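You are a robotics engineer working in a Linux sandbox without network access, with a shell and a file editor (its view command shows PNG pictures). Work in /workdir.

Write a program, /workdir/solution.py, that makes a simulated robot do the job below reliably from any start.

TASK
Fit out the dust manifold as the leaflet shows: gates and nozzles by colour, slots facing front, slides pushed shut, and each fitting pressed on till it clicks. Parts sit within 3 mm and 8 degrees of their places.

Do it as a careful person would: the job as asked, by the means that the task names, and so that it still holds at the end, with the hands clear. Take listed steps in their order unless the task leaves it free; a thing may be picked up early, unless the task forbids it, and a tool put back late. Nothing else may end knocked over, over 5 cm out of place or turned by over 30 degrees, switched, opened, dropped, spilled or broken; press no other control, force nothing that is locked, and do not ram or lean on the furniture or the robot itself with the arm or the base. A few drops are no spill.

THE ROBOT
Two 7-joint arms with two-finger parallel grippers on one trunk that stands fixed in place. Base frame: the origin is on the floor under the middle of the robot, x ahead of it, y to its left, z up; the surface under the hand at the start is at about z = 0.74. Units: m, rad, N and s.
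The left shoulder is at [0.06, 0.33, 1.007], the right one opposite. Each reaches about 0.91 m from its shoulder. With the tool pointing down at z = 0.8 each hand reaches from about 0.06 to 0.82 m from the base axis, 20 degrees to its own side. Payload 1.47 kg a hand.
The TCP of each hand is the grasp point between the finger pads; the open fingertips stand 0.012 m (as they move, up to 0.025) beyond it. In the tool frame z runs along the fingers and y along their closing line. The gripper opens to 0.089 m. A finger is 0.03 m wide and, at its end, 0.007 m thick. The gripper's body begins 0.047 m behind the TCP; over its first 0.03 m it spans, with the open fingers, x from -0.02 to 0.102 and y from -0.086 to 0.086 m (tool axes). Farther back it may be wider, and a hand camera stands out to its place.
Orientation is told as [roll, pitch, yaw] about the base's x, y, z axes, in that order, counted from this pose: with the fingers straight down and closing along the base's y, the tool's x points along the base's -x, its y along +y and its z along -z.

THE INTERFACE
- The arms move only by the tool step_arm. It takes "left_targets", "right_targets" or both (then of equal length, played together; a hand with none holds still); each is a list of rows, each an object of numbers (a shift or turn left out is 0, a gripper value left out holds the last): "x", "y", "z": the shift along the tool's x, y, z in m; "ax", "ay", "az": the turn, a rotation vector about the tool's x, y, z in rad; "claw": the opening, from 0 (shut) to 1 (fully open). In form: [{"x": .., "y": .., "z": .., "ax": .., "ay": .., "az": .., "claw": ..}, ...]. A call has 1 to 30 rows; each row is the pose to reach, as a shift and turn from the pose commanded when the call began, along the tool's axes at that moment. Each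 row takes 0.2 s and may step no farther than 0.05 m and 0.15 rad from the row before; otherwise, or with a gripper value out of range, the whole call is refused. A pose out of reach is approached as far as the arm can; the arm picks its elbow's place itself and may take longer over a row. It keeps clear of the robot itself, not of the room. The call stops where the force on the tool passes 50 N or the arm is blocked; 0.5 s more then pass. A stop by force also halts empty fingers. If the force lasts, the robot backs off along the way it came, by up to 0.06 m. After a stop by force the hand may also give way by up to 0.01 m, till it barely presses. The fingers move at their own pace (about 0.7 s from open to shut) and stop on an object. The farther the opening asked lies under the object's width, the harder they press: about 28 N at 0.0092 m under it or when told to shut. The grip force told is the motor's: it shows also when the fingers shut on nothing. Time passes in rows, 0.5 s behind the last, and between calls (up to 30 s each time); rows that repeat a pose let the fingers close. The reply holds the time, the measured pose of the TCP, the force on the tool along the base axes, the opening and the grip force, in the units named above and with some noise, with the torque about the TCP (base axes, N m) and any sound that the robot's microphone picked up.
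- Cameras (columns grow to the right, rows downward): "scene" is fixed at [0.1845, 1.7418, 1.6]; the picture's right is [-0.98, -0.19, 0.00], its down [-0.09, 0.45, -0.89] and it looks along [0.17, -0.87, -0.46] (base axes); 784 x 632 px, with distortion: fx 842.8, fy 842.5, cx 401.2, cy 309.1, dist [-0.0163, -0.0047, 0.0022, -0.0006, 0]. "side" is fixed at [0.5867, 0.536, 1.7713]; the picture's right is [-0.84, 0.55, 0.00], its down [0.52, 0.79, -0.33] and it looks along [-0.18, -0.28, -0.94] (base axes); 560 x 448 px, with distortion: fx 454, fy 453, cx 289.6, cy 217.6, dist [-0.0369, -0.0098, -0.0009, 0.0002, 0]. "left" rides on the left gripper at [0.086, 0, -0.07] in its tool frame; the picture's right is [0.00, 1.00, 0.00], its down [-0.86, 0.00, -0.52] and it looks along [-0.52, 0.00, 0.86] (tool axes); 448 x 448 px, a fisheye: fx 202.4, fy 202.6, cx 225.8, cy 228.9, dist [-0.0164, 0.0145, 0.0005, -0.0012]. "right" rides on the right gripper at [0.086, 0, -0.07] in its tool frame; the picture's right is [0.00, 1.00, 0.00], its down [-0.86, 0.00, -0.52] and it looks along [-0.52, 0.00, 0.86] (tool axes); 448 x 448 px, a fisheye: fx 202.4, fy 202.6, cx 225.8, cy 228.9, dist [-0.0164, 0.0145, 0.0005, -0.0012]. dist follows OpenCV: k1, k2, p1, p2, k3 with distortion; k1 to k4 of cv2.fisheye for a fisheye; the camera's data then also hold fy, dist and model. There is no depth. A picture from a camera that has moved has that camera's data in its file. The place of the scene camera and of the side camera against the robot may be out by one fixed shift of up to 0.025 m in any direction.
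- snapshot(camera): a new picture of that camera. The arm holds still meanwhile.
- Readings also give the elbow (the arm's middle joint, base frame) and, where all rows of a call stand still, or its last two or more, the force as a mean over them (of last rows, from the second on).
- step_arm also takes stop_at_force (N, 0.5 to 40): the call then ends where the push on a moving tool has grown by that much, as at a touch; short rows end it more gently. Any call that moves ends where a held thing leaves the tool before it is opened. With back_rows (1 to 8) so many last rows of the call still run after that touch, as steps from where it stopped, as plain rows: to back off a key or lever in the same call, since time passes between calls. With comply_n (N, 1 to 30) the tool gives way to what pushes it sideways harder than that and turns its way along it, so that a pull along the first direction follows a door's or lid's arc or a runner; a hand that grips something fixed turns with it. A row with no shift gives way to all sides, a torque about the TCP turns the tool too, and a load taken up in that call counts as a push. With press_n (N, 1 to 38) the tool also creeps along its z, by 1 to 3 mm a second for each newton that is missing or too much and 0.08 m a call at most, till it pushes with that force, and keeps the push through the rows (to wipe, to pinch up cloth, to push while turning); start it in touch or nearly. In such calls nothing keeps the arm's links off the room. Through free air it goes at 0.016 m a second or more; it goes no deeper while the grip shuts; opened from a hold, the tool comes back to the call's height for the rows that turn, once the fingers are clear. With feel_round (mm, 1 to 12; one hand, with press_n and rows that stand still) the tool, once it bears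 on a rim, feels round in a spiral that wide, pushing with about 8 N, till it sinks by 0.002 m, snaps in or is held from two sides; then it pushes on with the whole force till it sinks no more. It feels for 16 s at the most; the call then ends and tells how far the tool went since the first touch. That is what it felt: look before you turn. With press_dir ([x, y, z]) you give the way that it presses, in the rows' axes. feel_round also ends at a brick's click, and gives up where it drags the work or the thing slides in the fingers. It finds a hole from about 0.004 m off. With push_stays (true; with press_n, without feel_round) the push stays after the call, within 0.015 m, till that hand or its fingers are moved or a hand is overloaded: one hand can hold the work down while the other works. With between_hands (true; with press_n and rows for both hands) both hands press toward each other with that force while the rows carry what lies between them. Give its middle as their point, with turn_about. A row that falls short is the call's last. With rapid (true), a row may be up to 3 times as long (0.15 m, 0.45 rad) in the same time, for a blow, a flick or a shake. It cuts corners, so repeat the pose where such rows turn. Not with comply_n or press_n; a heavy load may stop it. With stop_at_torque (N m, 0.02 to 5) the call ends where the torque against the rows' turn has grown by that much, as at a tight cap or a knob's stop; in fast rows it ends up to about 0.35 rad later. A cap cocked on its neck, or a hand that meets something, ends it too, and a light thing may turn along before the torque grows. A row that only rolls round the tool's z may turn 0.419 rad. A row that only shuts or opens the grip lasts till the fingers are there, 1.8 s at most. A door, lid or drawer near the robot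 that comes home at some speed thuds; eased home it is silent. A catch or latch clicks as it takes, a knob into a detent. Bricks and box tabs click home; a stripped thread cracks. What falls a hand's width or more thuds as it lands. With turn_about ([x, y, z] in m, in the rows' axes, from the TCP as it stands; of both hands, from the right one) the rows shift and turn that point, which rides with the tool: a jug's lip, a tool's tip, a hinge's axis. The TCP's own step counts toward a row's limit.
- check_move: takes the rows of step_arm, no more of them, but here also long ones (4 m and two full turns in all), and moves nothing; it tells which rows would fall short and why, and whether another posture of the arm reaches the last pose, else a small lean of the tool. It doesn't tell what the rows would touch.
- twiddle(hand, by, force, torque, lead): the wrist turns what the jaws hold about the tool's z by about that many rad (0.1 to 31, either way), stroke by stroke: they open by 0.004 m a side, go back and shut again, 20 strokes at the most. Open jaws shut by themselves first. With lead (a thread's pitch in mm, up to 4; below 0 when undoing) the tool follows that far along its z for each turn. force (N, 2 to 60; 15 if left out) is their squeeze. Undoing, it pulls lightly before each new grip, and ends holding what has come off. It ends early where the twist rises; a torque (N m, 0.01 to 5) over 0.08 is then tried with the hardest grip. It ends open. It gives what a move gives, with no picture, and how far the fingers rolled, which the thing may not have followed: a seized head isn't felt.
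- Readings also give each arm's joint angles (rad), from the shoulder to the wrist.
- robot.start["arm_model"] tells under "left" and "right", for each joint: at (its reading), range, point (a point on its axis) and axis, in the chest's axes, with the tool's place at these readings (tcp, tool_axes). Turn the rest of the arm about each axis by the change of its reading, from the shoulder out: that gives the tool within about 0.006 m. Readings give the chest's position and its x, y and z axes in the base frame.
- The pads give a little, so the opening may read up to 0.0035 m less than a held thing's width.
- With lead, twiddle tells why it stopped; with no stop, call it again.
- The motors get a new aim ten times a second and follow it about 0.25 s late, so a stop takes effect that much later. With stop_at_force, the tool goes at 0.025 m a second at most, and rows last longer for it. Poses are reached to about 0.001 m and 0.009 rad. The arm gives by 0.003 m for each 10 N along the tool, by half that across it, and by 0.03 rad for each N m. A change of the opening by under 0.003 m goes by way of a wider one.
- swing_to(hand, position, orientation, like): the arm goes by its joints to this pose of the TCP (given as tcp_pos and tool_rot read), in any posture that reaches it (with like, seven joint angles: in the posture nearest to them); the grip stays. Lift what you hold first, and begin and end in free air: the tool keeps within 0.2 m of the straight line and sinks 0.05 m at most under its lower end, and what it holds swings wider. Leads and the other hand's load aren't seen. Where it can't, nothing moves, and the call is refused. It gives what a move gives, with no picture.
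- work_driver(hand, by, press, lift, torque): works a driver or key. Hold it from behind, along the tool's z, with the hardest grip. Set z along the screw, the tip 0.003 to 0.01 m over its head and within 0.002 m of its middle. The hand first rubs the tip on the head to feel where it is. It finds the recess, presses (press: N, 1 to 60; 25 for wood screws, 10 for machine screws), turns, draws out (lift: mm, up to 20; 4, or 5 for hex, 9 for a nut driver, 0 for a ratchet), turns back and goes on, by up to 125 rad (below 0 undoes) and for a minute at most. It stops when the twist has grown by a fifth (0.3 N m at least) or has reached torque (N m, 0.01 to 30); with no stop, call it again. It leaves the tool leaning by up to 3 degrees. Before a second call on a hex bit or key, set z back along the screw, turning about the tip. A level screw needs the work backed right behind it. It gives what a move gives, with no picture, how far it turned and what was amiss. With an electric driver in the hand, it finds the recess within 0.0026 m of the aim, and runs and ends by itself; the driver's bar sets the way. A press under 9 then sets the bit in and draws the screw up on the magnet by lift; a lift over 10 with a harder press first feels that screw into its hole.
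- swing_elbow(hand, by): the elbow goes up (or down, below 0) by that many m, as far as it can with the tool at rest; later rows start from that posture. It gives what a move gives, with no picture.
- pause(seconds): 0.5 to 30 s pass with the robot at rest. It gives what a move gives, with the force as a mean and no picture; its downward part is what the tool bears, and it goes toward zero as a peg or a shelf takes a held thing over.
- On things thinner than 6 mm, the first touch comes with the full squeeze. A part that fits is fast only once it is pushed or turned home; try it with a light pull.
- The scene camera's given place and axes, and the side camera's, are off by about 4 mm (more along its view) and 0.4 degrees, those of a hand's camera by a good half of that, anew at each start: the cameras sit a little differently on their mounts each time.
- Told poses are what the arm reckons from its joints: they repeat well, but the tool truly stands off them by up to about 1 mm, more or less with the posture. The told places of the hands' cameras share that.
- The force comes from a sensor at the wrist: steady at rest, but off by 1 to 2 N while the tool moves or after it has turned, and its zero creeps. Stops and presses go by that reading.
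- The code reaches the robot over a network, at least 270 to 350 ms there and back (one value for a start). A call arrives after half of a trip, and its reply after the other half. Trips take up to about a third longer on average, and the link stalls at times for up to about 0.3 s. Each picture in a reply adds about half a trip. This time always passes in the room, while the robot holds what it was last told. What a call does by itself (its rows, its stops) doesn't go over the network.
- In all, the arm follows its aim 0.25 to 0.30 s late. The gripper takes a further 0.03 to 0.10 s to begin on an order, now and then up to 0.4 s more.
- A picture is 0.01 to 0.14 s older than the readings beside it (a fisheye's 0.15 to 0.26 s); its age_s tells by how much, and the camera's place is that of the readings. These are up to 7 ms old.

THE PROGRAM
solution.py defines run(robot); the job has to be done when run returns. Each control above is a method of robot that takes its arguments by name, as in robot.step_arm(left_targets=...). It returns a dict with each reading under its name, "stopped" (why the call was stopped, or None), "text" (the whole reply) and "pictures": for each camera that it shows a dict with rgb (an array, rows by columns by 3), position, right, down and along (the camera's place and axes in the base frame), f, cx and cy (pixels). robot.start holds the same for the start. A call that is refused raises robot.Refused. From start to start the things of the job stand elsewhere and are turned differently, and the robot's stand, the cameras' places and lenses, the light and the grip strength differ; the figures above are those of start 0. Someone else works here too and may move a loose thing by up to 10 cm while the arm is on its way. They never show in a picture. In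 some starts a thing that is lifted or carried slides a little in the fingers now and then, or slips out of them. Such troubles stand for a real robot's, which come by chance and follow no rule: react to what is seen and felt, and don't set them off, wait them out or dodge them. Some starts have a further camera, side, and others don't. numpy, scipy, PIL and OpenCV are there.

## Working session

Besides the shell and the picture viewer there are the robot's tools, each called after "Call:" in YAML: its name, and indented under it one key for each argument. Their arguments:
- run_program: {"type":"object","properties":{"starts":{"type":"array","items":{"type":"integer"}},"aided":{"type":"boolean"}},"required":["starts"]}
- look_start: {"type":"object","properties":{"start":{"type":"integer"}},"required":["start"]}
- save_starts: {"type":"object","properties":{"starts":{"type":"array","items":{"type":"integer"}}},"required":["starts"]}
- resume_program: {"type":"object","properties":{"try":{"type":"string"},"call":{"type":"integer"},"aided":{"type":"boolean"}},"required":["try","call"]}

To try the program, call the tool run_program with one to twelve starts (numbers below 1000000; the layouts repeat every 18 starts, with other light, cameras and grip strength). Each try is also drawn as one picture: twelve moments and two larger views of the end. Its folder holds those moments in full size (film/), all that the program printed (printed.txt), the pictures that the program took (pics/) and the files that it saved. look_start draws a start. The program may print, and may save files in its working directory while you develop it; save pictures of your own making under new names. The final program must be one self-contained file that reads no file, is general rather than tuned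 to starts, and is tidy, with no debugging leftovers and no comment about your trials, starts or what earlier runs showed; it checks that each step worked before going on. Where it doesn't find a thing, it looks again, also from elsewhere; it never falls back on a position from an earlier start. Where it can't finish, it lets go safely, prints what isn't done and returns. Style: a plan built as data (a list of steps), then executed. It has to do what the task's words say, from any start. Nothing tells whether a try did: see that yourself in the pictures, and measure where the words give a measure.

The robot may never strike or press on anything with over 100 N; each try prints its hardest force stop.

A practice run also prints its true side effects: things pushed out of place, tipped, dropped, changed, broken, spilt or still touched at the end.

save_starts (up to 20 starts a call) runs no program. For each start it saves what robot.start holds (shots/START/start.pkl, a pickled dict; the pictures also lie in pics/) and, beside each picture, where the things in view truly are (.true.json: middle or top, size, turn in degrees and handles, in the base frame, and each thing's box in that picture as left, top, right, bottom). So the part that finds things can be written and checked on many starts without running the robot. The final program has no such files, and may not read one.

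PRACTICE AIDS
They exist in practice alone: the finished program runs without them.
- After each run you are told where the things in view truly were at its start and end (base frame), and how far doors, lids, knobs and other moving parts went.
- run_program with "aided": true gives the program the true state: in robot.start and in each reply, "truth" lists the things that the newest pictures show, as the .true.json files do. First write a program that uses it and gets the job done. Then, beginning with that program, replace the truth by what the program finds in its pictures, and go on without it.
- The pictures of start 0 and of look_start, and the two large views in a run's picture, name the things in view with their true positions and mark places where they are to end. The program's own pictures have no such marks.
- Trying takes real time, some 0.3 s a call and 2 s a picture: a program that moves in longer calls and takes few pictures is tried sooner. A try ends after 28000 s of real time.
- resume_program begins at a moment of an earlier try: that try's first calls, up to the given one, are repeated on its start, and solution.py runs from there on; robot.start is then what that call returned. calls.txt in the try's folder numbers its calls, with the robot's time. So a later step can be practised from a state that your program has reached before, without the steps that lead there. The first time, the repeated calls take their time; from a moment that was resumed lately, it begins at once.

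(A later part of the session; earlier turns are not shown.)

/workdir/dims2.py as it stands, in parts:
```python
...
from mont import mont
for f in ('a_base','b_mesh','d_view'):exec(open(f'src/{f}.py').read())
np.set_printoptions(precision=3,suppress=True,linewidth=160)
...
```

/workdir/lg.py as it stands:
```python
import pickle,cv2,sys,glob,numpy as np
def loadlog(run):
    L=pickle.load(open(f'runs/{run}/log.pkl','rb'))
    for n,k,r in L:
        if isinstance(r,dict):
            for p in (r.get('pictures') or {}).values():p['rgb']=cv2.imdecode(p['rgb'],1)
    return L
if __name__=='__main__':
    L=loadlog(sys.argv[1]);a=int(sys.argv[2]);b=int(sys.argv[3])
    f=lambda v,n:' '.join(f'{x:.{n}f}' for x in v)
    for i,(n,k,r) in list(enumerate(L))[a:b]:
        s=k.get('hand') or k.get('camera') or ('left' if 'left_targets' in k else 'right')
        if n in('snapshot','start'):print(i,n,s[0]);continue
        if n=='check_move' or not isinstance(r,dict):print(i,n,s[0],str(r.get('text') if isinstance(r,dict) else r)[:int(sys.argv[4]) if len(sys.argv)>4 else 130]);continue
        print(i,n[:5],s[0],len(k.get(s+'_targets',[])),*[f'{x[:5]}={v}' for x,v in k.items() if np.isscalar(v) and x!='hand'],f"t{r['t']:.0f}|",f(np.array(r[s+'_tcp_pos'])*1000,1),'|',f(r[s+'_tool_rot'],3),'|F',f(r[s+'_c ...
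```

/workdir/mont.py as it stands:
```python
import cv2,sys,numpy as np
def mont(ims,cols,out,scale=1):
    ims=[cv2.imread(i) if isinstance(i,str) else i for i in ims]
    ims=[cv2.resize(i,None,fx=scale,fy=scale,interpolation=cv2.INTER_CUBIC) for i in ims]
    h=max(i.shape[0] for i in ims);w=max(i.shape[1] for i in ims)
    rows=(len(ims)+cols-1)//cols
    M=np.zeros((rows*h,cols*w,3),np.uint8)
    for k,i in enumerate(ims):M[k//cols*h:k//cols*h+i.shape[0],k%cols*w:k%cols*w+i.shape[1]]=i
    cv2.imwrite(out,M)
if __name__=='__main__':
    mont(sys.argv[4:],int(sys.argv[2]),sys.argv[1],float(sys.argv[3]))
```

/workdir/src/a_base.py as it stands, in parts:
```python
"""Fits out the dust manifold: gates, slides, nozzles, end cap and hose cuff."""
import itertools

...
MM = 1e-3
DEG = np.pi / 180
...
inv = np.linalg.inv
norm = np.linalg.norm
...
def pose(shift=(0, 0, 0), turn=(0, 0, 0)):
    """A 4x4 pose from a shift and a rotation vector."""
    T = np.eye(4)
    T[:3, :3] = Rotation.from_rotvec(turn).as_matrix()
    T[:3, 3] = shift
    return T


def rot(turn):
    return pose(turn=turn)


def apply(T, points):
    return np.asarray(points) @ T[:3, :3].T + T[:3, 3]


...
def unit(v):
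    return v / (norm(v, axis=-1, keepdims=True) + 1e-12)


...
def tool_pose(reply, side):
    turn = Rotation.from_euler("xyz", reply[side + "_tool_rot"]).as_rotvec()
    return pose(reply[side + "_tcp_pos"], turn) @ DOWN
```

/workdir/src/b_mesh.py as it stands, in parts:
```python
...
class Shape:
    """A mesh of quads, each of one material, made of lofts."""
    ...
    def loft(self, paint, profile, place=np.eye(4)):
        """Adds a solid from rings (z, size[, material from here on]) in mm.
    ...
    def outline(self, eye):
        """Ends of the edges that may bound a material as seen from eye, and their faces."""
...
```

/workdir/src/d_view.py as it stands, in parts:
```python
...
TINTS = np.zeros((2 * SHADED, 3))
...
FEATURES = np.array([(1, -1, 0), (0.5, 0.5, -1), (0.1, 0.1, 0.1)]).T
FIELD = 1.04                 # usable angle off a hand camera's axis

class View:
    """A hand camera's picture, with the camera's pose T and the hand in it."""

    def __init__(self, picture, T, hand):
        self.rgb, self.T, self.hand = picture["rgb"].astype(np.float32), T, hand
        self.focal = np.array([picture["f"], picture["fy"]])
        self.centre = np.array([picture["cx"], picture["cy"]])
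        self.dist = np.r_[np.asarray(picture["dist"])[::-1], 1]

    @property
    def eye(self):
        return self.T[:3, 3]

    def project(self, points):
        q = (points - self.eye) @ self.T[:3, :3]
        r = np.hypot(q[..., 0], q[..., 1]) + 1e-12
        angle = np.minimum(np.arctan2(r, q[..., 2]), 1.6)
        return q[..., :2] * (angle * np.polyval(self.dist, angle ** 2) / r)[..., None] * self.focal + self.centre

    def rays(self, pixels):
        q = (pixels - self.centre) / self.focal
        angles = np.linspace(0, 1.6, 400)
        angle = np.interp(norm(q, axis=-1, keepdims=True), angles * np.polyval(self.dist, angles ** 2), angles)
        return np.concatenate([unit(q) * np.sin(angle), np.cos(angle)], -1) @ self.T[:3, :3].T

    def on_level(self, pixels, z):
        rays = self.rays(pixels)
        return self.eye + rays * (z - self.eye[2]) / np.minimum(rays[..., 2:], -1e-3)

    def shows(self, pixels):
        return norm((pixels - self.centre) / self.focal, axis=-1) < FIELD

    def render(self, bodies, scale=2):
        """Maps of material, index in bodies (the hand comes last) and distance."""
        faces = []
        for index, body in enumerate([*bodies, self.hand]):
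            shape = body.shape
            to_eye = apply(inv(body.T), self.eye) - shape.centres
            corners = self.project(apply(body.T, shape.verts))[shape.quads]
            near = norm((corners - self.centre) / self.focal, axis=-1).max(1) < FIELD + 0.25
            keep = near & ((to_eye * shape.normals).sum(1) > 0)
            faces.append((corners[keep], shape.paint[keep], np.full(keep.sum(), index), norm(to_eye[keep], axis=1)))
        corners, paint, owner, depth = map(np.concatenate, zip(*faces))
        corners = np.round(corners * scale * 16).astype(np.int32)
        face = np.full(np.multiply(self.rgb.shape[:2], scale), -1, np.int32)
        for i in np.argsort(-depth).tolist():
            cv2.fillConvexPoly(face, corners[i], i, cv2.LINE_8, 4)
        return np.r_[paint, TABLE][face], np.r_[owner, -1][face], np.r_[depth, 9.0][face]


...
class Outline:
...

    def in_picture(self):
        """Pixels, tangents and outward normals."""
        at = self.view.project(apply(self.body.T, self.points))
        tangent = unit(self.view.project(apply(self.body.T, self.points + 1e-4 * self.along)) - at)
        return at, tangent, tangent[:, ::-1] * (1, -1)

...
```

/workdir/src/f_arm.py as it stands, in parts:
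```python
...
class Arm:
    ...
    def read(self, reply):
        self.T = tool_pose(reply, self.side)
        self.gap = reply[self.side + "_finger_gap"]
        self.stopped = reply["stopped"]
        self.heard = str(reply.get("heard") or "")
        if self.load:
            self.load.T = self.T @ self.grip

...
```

View /workdir/v/a.png

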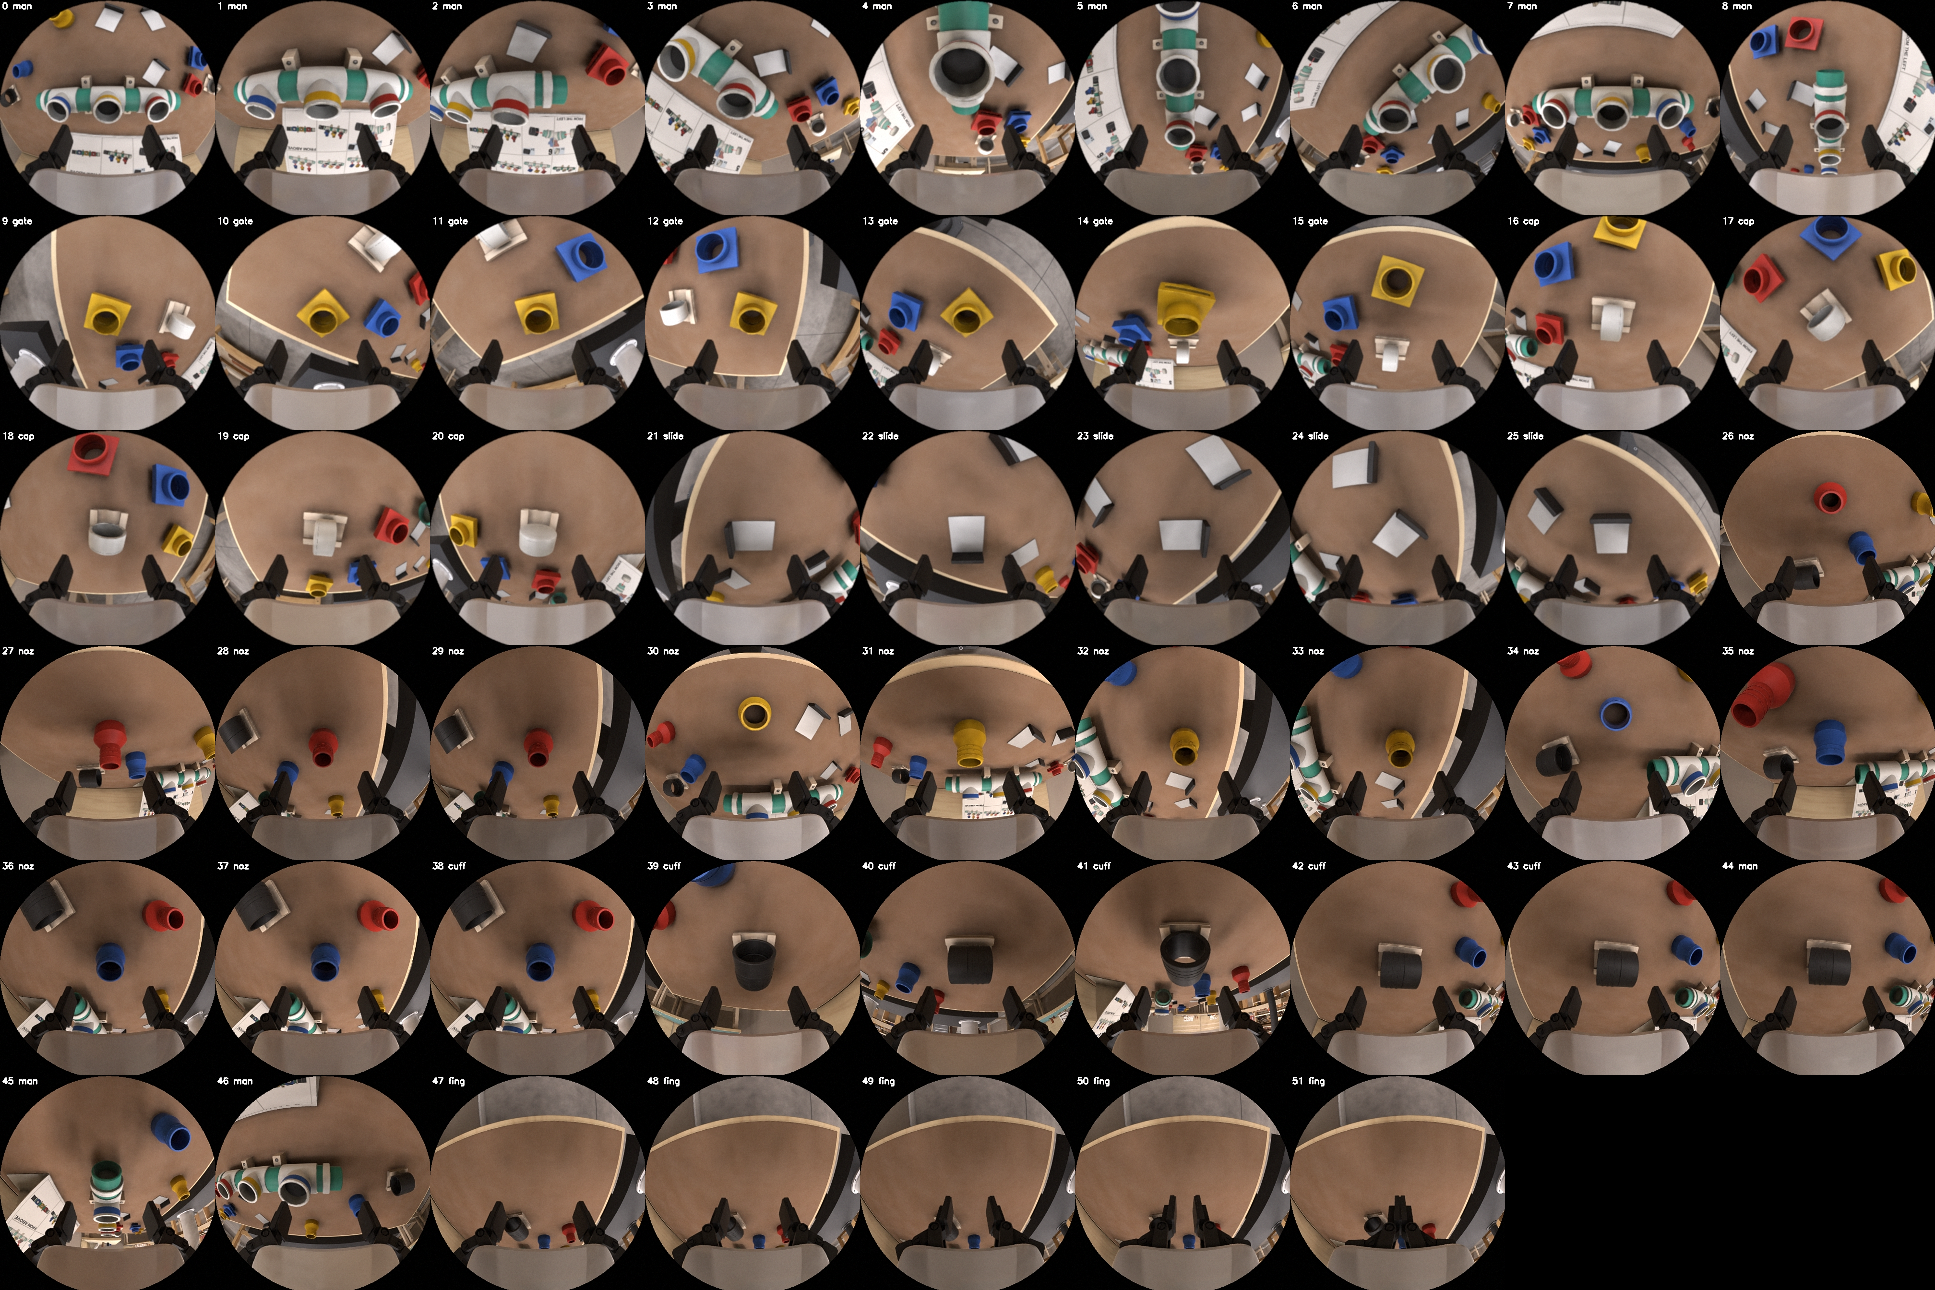

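```bash
cd /workdir && sed -i 's/^import itertools/import functools\nimport itertools/' src/a_base.py && cp src/d_view.py d_view_old.py && python - <<'E'
s=open('src/d_view.py').read()
a=s.index('class View:');b=s.index('    def in_picture')
s=s[:a]+'''class View:
    """A hand camera's picture, with the camera's pose T and the hand in it."""

    def __init__(self, picture, T, hand):
        self.rgb, self.T, self.hand = picture["rgb"].astype(np.float32), T, hand
        self.focal = np.array([picture["f"], picture["fy"]])
        self.centre = np.array([picture["cx"], picture["cy"]])
        self.dist = np.r_[np.asarray(picture["dist"])[::-1], 1]
        self.pixels = np.dstack(np.indices(self.rgb.shape[:2])[::-1])

    @property
    def eye(self):
        return self.T[:3, 3]

    def project(self, points):
        q = (points - self.eye) @ self.T[:3, :3]
        r = np.hypot(q[..., 0], q[..., 1]) + 1e-12
        angle = np.minimum(np.arctan2(r, q[..., 2]), 1.6)
        return q[..., :2] * (angle * np.polyval(self.dist, angle ** 2) / r)[..., None] * self.focal + self.centre

    def rays(self, pixels):
        q = (pixels - self.centre) / self.focal
        angles = np.linspace(0, 1.6, 400)
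        angle = np.interp(norm(q, axis=-1, keepdims=True), angles * np.polyval(self.dist, angles ** 2), angles)
        return np.concatenate([unit(q) * np.sin(angle), np.cos(angle)], -1) @ self.T[:3, :3].T

    def on_level(self, pixels, z):
        rays = self.rays(pixels)
        return self.eye + rays * (z - self.eye[2]) / np.minimum(rays[..., 2:], -1e-3)

    def shows(self, pixels):
        return norm((pixels - self.centre) / self.focal, axis=-1) < FIELD

    @functools.cached_property
    def labels(self):
        """The material of each pixel, judged against the colour of the table around it."""
        seen = np.log(cv2.GaussianBlur(self.rgb, (0, 0), 0.7) + 2) @ FEATURES
        brown = (self.shows(self.pixels) & (self.rays(self.pixels)[..., 2] < -0.55)
                 & (abs(seen[..., :2] - (0.33, 0.45)) < (0.2, 0.33)).all(2) & (self.rgb.max(2) > 45))
        if brown.sum() < 500:
            return np.full(brown.shape, VAGUE)
        seen -= np.median(seen[brown], 0)
        bare = (norm(seen[..., :2], axis=2) < 0.08) * 1.0
        seen[..., 2] -= cv2.blur(seen[..., 2] * bare, (81, 81)) / (cv2.blur(bare, (81, 81)) + 0.02)
        return norm(seen[:, :, None] - TINTS[:VAGUE] @ FEATURES, axis=3).argmin(2)


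def lookup(image, pixels):
    u, v = np.moveaxis(np.round(pixels).astype(int), -1, 0)
    return image[v.clip(0, image.shape[0] - 1), u.clip(0, image.shape[1] - 1)]


def fill(image, corners, depth, values):
    """Paints quads from the farthest to the nearest."""
    order = np.argsort(-depth)
    for quad, value in zip(np.round(corners[order] * 16).astype(np.int32), values[order].tolist()):
        cv2.fillConvexPoly(image, quad, value, cv2.LINE_8, 4)
    return image


class Drawing:
    """What a view should show of some bodies and of the hand."""

    def __init__(self, view, bodies):
        self.bodies = list(dict.fromkeys([*bodies, view.hand]))
        faces = [body.faces(view) for body in self.bodies]
        corners, depth, paint = map(np.concatenate, zip(*faces))
        owner = np.repeat(np.arange(len(faces)), [len(f[0]) for f in faces])
        self.paint, self.owner, self.depth = np.r_[paint, TABLE], np.r_[owner, -1], np.r_[depth, 9.0]
        self.image = fill(np.full(np.multiply(view.rgb.shape[:2], 2), -1, np.int32),
                          2 * corners, depth, np.arange(len(depth)))

    def face(self, pixels):
        return lookup(self.image, 2 * pixels)

    def covers(self, body, pixels):
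        return self.owner[self.face(pixels)] == self.bodies.index(body)


class Body:
    def __init__(self, shape, T=np.eye(4)):
        self.shape, self.T = shape, T
        self.drawn = None, None

    @property
    def place(self):
        return self.T[:3, 3]

    def faces(self, view):
        """Corner pixels, distance and material of the quads that face the camera."""
        key = self.T.tobytes() + view.T.tobytes()
        if key != self.drawn[0]:
            shape = self.shape
            to_eye = apply(inv(self.T), view.eye) - shape.centres
            pixels = view.project(apply(self.T, shape.verts))
            near = norm((pixels - view.centre) / view.focal, axis=1) < FIELD + 0.25
            keep = near[shape.quads].all(1) & ((to_eye * shape.normals).sum(1) > 0)
            self.drawn = key, (pixels[shape.quads[keep]], norm(to_eye[keep], axis=1), shape.paint[keep])
        return self.drawn[1]


class Outline:
    """Points of a body where a view should show one material meeting another."""

    def __init__(self, view, body, drawing):
        self.view, self.body = view, body
        eye = apply(inv(body.T), view.eye)
        a, b, face = body.shape.outline(eye)
        a, b, face = np.r_[a, b], np.r_[b, a], np.r_[face, face]
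        self.points = 0.75 * a + 0.25 * b
        self.along = unit(b - a)
        out = np.cross(self.along, self.points - eye)
        self.along *= np.sign(((self.points - body.shape.centres[face]) * out).sum(1))[:, None]
        at, _, normal = self.in_picture()
        probes = at + normal * np.array([-2.2, -0.9, 0.9, 2.2])[:, None, None]
        seen, own = drawing.paint[drawing.face(probes)], body.shape.paint[face]
        ahead = norm(self.points - eye, axis=1) - drawing.depth[drawing.face(probes[1:3])].min(0)
        keep = (view.shows(at) & drawing.covers(body, probes[1]) & (ahead < 0.012)
                & (seen[0] == own) & (seen[1] == own) & (seen[2] != own) & (seen[3] == seen[2])
                & (own != VAGUE) & (seen[2] != VAGUE))
        length = norm(view.project(apply(body.T, a)) - view.project(apply(body.T, b)), axis=1) / 2
        self.points, self.along, self.length = self.points[keep], self.along[keep], length[keep].clip(0, 4)
        self.step = ((TINTS[seen[2]] - TINTS[own]) @ FEATURES)[keep]

'''+s[b:]
open('src/d_view.py','w').write(s)
E
sed -i "s#for f in ('a_base','b_mesh','d_view')#for f in ('a_base','b_mesh','../d_view_old')#" dims2.py
cat > t1.py <<'E'
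from lg import *
from mont import mont
for f in ('a_base','b_mesh','d_view'):exec(open(f'src/{f}.py').read())
PAL=np.array([(90,110,140),(0,0,255),(0,220,255),(255,60,0),(0,200,0),(255,255,255),(0,0,0),(255,150,255),(99,99,99)],np.uint8)
ims=[]
for run,idx in [('006_start0',(14,39)),('006_start2',(4,9)),('006_start4',(14,)),('006_start12',(4,)),('006_start13',(14,)),('006_start15',(35,))]:
    L=loadlog(run)
    for i in idx:
        while L[i][0]!='snapshot':i-=1
        p=list(L[i][2]['pictures'].values())[0]
        T=pose(p['position']);T[:3,:3]=np.array([p['right'],p['down'],p['along']]).T
        ims+=[p['rgb'][:340,:,::-1],PAL[View(p,T,None).labels][:340]]
mont(ims,4,'v/a.png',1.05)
E
python t1.py
```

```text
(no output)
```

View /workdir/v/a.png

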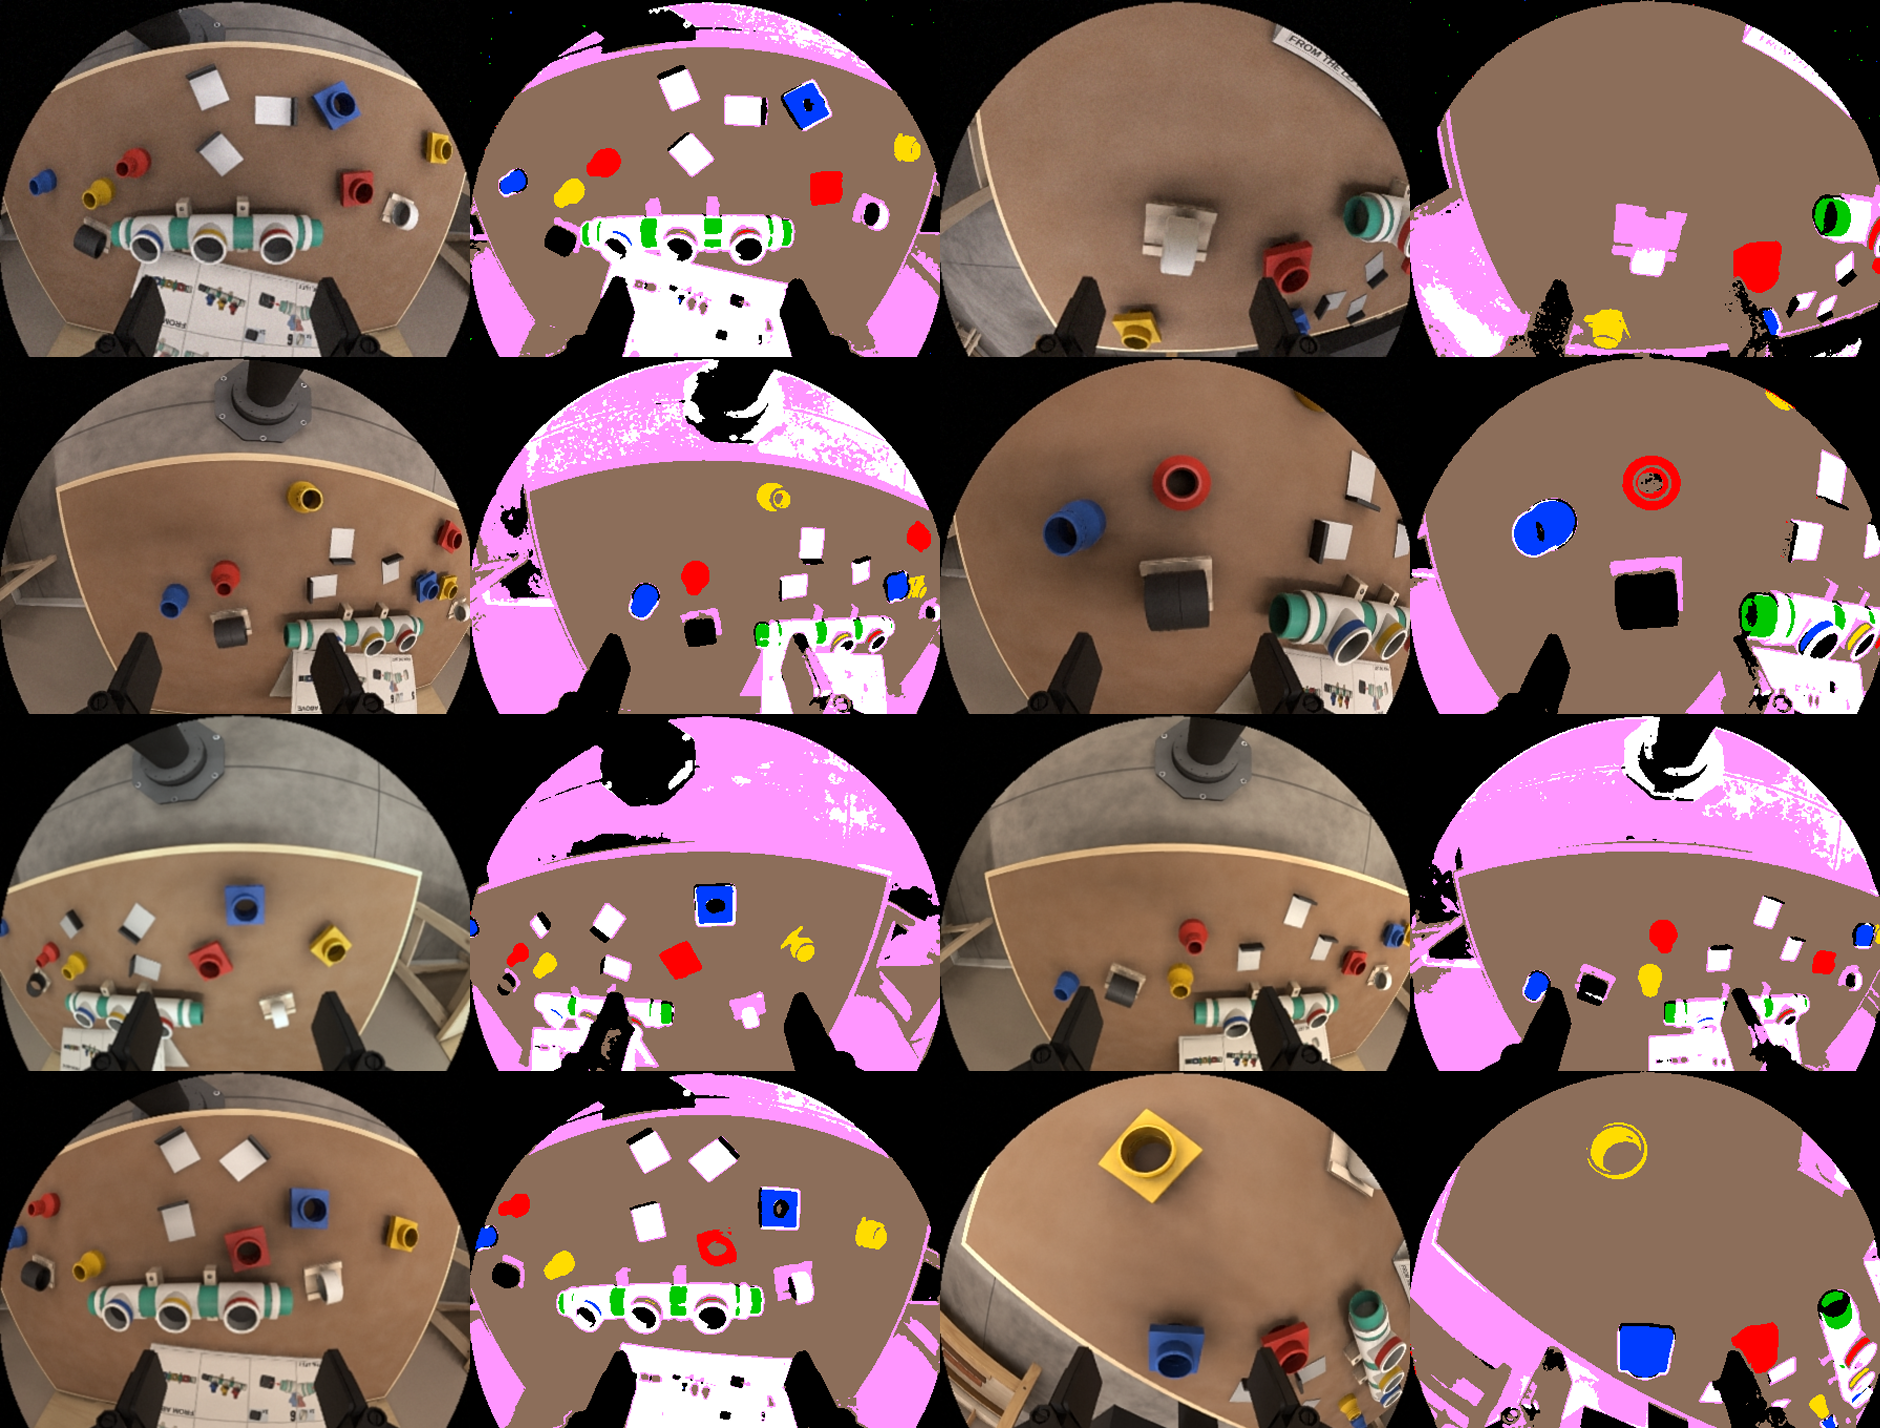

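```bash
cd /workdir && cat > src/c_shapes.py <<'E'
BENCH = 0.74                 # height of the table
PITCH = 95.3                 # between the ports, mm
PIPE = 42                    # height of the pipe's axis, mm


def manifold_shape():
    """The pipe lies along y, the red port toward +y; the front is -x."""
    def sleeve(a, b):
        return [(a, 26.5, WHITE), (a + 1.5, 28), (b - 1.5, 28), (b, 26.5, VAGUE)]

    profile = [(-152, 20), (-172, 20, GREEN), (-172, 21), (-170.5, 22.4), (-150, 22.4, VAGUE),
               *sleeve(-150, -139), (-139, 25, GREEN)]
    for y in (-PITCH, 0, PITCH):
        profile += [(y - 33, 25, VAGUE), *sleeve(y - 33, y + 33), (y + 33, 25, GREEN)]
    profile += [(139, 25, VAGUE), *sleeve(139, 150), (150, 22.4, GREEN), (170.5, 22.4), (172, 21),
                (172, 20, VAGUE), (152, 20)]
    shape = Shape().loft(VAGUE, profile, pose(PIPE * MM * Z, -90 * DEG * X))
    for y, colour in ((-PITCH, BLUE), (0, YELLOW), (PITCH, RED)):
        shape.loft(WHITE, [(52, 24.5), (76, 24.5, colour), (76, 25), (88, 25), (88, 24.5, WHITE), (91.3, 24.5),
                           (92, 23.8), (92, 21.4), (91.2, 20.6, WHITE + SHADED), (76, 20.6, VAGUE), (70, 20.6),
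                           (70, 0)], pose(y * MM * Y))
    for y in (-47, 47):
        shape.box(VAGUE, (-46, y - 10, 0), (46, y + 10, 28))
    return shape


def leaflet_shape():
    """The sheet leans back from its lower edge, toward +x, on a stand."""
    shape = Shape()
    for y in range(-210, 210, 105):
        shape.box(WHITE, (0, y, 0), (1, y + 105, 297), rot(27 * DEG * Y))
    return shape.box(VAGUE, (70, -200, 0), (193, 200, 110)).box(VAGUE, (10, -200, 0), (70, 200, 3))


def rest_shape(fine=True):
    """The rails run along x."""
    shape = Shape(fine).box(WOOD, (-35, -17, 0), (35, 17, 6))
    return shape.box(WOOD, (-35, -30, 0), (35, -17, 12)).box(WOOD, (-35, 17, 0), (35, 30, 12))


# The parts have their origin in the middle. All but the slide go on along their -z.

def gate_shape(colour, fine=True):
    """The slot is in the face toward -x."""
    plate = (29, 28)
    return Shape(fine).loft(colour, [
        (-25, 17.3), (-25, 18.7), (-23.5, 20), (-7, 20), (-7, plate), (7, plate), (7, 20), (23.5, 20), (25, 18.7),
        (25, 17.3, colour + SHADED), (15, 17.3, VAGUE), (-25, 17.3)])


def slide_shape(fine=True):
    """The tab is at -x and points up."""
    return Shape(fine).box(BLACK, (-29.5, -22, -11), (-23.5, 22, 11)).box(WHITE, (-23.5, -22, -11), (29.5, 22, -9))


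def nozzle_shape(colour, neck, top, fine=True):
    return Shape(fine).loft(colour, [
        (-top, 20.5), (-top, 24), (18.5 - top, 24), (31 - top, neck), (top - 3, neck), (top, neck - 1.4),
        (top, neck - 3.4, colour + SHADED), (top - 10, neck - 3.4, VAGUE), (-top, 20.5)])


def cap_shape(fine=True):
    return Shape(fine).loft(VAGUE, [(9, 0), (9, 22.8), (-4, 22.8, WHITE + SHADED), (-14, 22.8, WHITE), (-14, 27),
                                    (11.5, 27), (13.7, 24), (13.7, 0)])


def cuff_shape(fine=True):
    return Shape(fine).loft(BLACK, [(-26, 23.5), (-26, 25.7), (-25, 26.7), (25, 27), (26, 26), (26, 20, VAGUE),
                                    (-4, 20), (-4, 23.5), (-26, 23.5)])


def fingertip(gap):
    """How far the fingers reach beyond the TCP, in mm: they swing on links."""
    return np.sqrt(55 ** 2 - (gap * 500 - 9) ** 2) - 31.84


def hand_shape(gap, paint=VAGUE, margin=1.0):
    """The hand as its own camera sees it."""
    g, tip, m = gap * 500, fingertip(gap) + margin, margin
    shape = Shape()
    for k in (-1, 1):
        shape.box(paint, (-14.15 - m, k * (g + 0.05), tip - 30), (14.15 + m, k * (g + 1.6), tip - 0.2))
        shape.box(paint, (-15.5 - m, k * (g + 1.6), tip - 30), (15.5 + m, k * (g + 7.7 + m), tip))
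    shape.sides = 16
    for k in (-1, 1):
        shape.box(VAGUE, (-16, k * g, tip - 45), (16, k * (g + 12), tip - 30))
        shape.box(VAGUE, (-11, k * (g + 7), tip - 45), (11, k * (g + 13), tip - 7))
        shape.box(VAGUE, (-19, k * (g + 2), -75), (19, k * (g + 38), tip - 36))
    return shape.box(VAGUE, (-38, -55, -110), (38, 55, -58))


def hand_boxes(gap):
    """Corners of the boxes that the hand fills: fingers, knuckles, body, wrist and camera."""
    g, tip = gap * 500, fingertip(gap) + 1.5
    finger = np.array([[(-15.5, g, tip - 40), (15.5, g + 7.7, tip)], [(-11, g, tip - 40), (11, g + 13, tip - 8)],
                       [(-17, g, -60), (17, g + 24, tip - 37)], [(-18, g, -90), (18, g + 42, tip - 48)]])
    rest = [[(-20, -45, -80), (20, 45, -47)], [(-40, -54, -160), (40, 54, -60)], [(-60, -60, -300), (60, 60, -150)],
            [(60, -24, -100), (104, 24, -48)], [(30, -12, -160), (90, 12, -80)]]
    return np.sort(np.concatenate([finger, finger * (1, -1, 1), rest]), axis=1) * MM


E
cat > dv.py <<'E'
from lg import *
from mont import mont
import glob,time
for f in sorted(glob.glob('src/*.py')):exec(compile(open(f).read(),f,'exec'))
np.set_printoptions(precision=2,suppress=True,linewidth=170)
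PAL=np.array([(90,110,140),(0,0,255),(0,220,255),(255,60,0),(0,200,0),(255,255,255),(0,0,0),(255,150,255),(99,99,99)],np.uint8)
RUNS6=[f'006_start{i}' for i in (0,2,3,4,6,8,9,11,12,13,15,17)]
def snaps(L):
    last=L[0][2]
    for i,(n,k,r) in enumerate(L):
        if n=='snapshot':yield i,k['camera'],r['pictures'][k['camera']],last,r.get('truth')
        elif isinstance(r,dict) and 'left_tcp_pos' in r:last=r
def camT(p):
    return pose(p['position'],Rotation.from_matrix(np.array([p['right'],p['down'],p['along']]).T).as_rotvec())
E
cat > t2.py <<'E'
from dv import *
import pickle
F={}
for run in RUNS6:
    L=loadlog(run)
    for i,sd,p,rd,tr in snaps(L):
        v=View(p,camT(p),Body(hand_shape(rd[sd+'_finger_gap'],margin=3),tool_pose(rd,sd)))
        seen=np.log(cv2.GaussianBlur(v.rgb,(0,0),.7)+2)@FEATURES
        brown=(v.shows(v.pixels)&(v.rays(v.pixels)[...,2]<-.55)&(abs(seen[...,:2]-(.33,.45))<(.2,.33)).all(2)&(v.rgb.max(2)>45))
        m=np.median(seen[brown],0);F.setdefault('abs',[]).append([m]);seen-=m
        bare=(norm(seen[...,:2],axis=2)<.08)*1.;seen[...,2]-=cv2.blur(seen[...,2]*bare,(81,81))/(cv2.blur(bare,(81,81))+.02)
        B=[]
        for t in tr:
            c=np.array(t['centre']);T=pose(c,(t['yaw']+90)*DEG*Z);n=t['name']
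            if n in('blast gate','hose nozzle'):
                ls=lookup(v.labels,v.project(c+np.random.randn(200,3)*.012));col=1+np.bincount(ls,minlength=9)[1:4].argmax()
                B.append((n[-4:],Body(gate_shape(col) if 'gate' in n else nozzle_shape(col,[0,14,17,19][col],t['size'][2]*500),T)))
            elif 'slide' in n:B.append(('slide',Body(slide_shape(),T)))
            elif 'cap' in n or 'cuff' in n:
                a=(t['yaw']+(70 if 'cap' in n else -104.5))*DEG
                B+=[(n[-3:],Body(cap_shape() if 'cap' in n else cuff_shape(),pose(c,a*Z)@rot(90*DEG*Y))),('rest',Body(rest_shape(),pose((*c[:2],BENCH),a*Z)))]
        d=Drawing(v,[b for _,b in B]);f=d.face(v.pixels)
        for k,(n,b) in enumerate(B):
            if norm(b.place-v.eye)>.42 or norm((b.place-v.eye)[:2])>1.2*(v.eye[2]-BENCH):continue
            for c in range(1,8):
                m=cv2.erode(((d.owner[f]==k)&(d.paint[f]==c)&v.shows(v.pixels)).astype(np.uint8),np.ones((7,7)))>0
                if m.sum()>20:F.setdefault((c,n),[]).append(seen[m][np.random.randint(m.sum(),size=100)])
            own=(d.owner[f]==k).astype(np.uint8);m=(cv2.dilate(own,np.ones((25,25)))>0)&(cv2.dilate((d.owner[f]>=0).astype(np.uint8),np.ones((11,11)))==0)&v.shows(v.pixels)
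            if m.sum()>20:F.setdefault((0,'t'),[]).append(seen[m][np.random.randint(m.sum(),size=100)])
F={k:np.vstack(x) for k,x in F.items()};pickle.dump(F,open('v/F.pkl','wb'))
for k in sorted(F,key=str):print(k,*[np.percentile(F[k][:,j],[2,10,50,90,98]) for j in range(3)])
E
time python t2.py
```

```text
(0, 't') [-0.05 -0.01  0.    0.02  0.03] [-0.06 -0.02  0.    0.03  0.05] [-0.13 -0.04  0.    0.03  0.06]
(1, 'gate') [0.52 0.61 0.8  1.23 1.46] [0.1  0.15 0.3  0.75 1.01] [-0.45 -0.32 -0.08 -0.    0.03]
(1, 'zzle') [0.67 0.89 0.98 1.07 1.13] [0.24 0.41 0.52 0.65 0.8 ] [-0.38 -0.31 -0.18 -0.09 -0.06]
(2, 'gate') [-0.07 -0.03  0.01  0.15  0.19] [0.58 0.71 1.07 2.36 2.92] [-0.38 -0.29 -0.01  0.06  0.11]
(2, 'zzle') [-0.01  0.01  0.06  0.12  0.16] [0.82 1.18 1.52 1.81 2.07] [-0.32 -0.24 -0.11 -0.01  0.02]
(3, 'gate') [-0.88 -0.77 -0.61 -0.52 -0.4 ] [-1.42 -1.3  -1.08 -0.98 -0.85] [-0.33 -0.25 -0.03  0.03  0.07]
(3, 'zzle') [-0.83 -0.79 -0.73 -0.61 -0.43] [-1.28 -1.25 -1.2  -1.08 -0.88] [-0.2  -0.14 -0.09 -0.04 -0.02]
(5, 'cap') [-0.26 -0.25 -0.22 -0.16 -0.12] [-0.37 -0.35 -0.3  -0.2  -0.14] [0.02 0.11 0.21 0.27 0.3 ]
(5, 'slide') [-0.26 -0.24 -0.23 -0.22 -0.21] [-0.37 -0.35 -0.33 -0.31 -0.3 ] [0.13 0.15 0.2  0.24 0.26]
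(6, 'slide') [-0.22 -0.21 -0.17 -0.03  0.03] [-0.33 -0.31 -0.26 -0.06  0.05] [-0.52 -0.43 -0.25 -0.09 -0.02]
(6, 'uff') [-0.24 -0.22 -0.2  -0.14 -0.09] [-0.36 -0.34 -0.3  -0.22 -0.15] [-0.31 -0.26 -0.19 -0.09 -0.04]
(7, 'rest') [-0.18 -0.15 -0.13 -0.1  -0.05] [-0.21 -0.19 -0.16 -0.11 -0.05] [-0.05  0.01  0.12  0.19  0.21]
abs [0.2  0.22 0.26 0.31 0.31] [0.29 0.33 0.39 0.45 0.47] [1.32 1.35 1.39 1.45 1.48]
real	1m34.750s
user	1m30.080s
sys	0m4.752s
```

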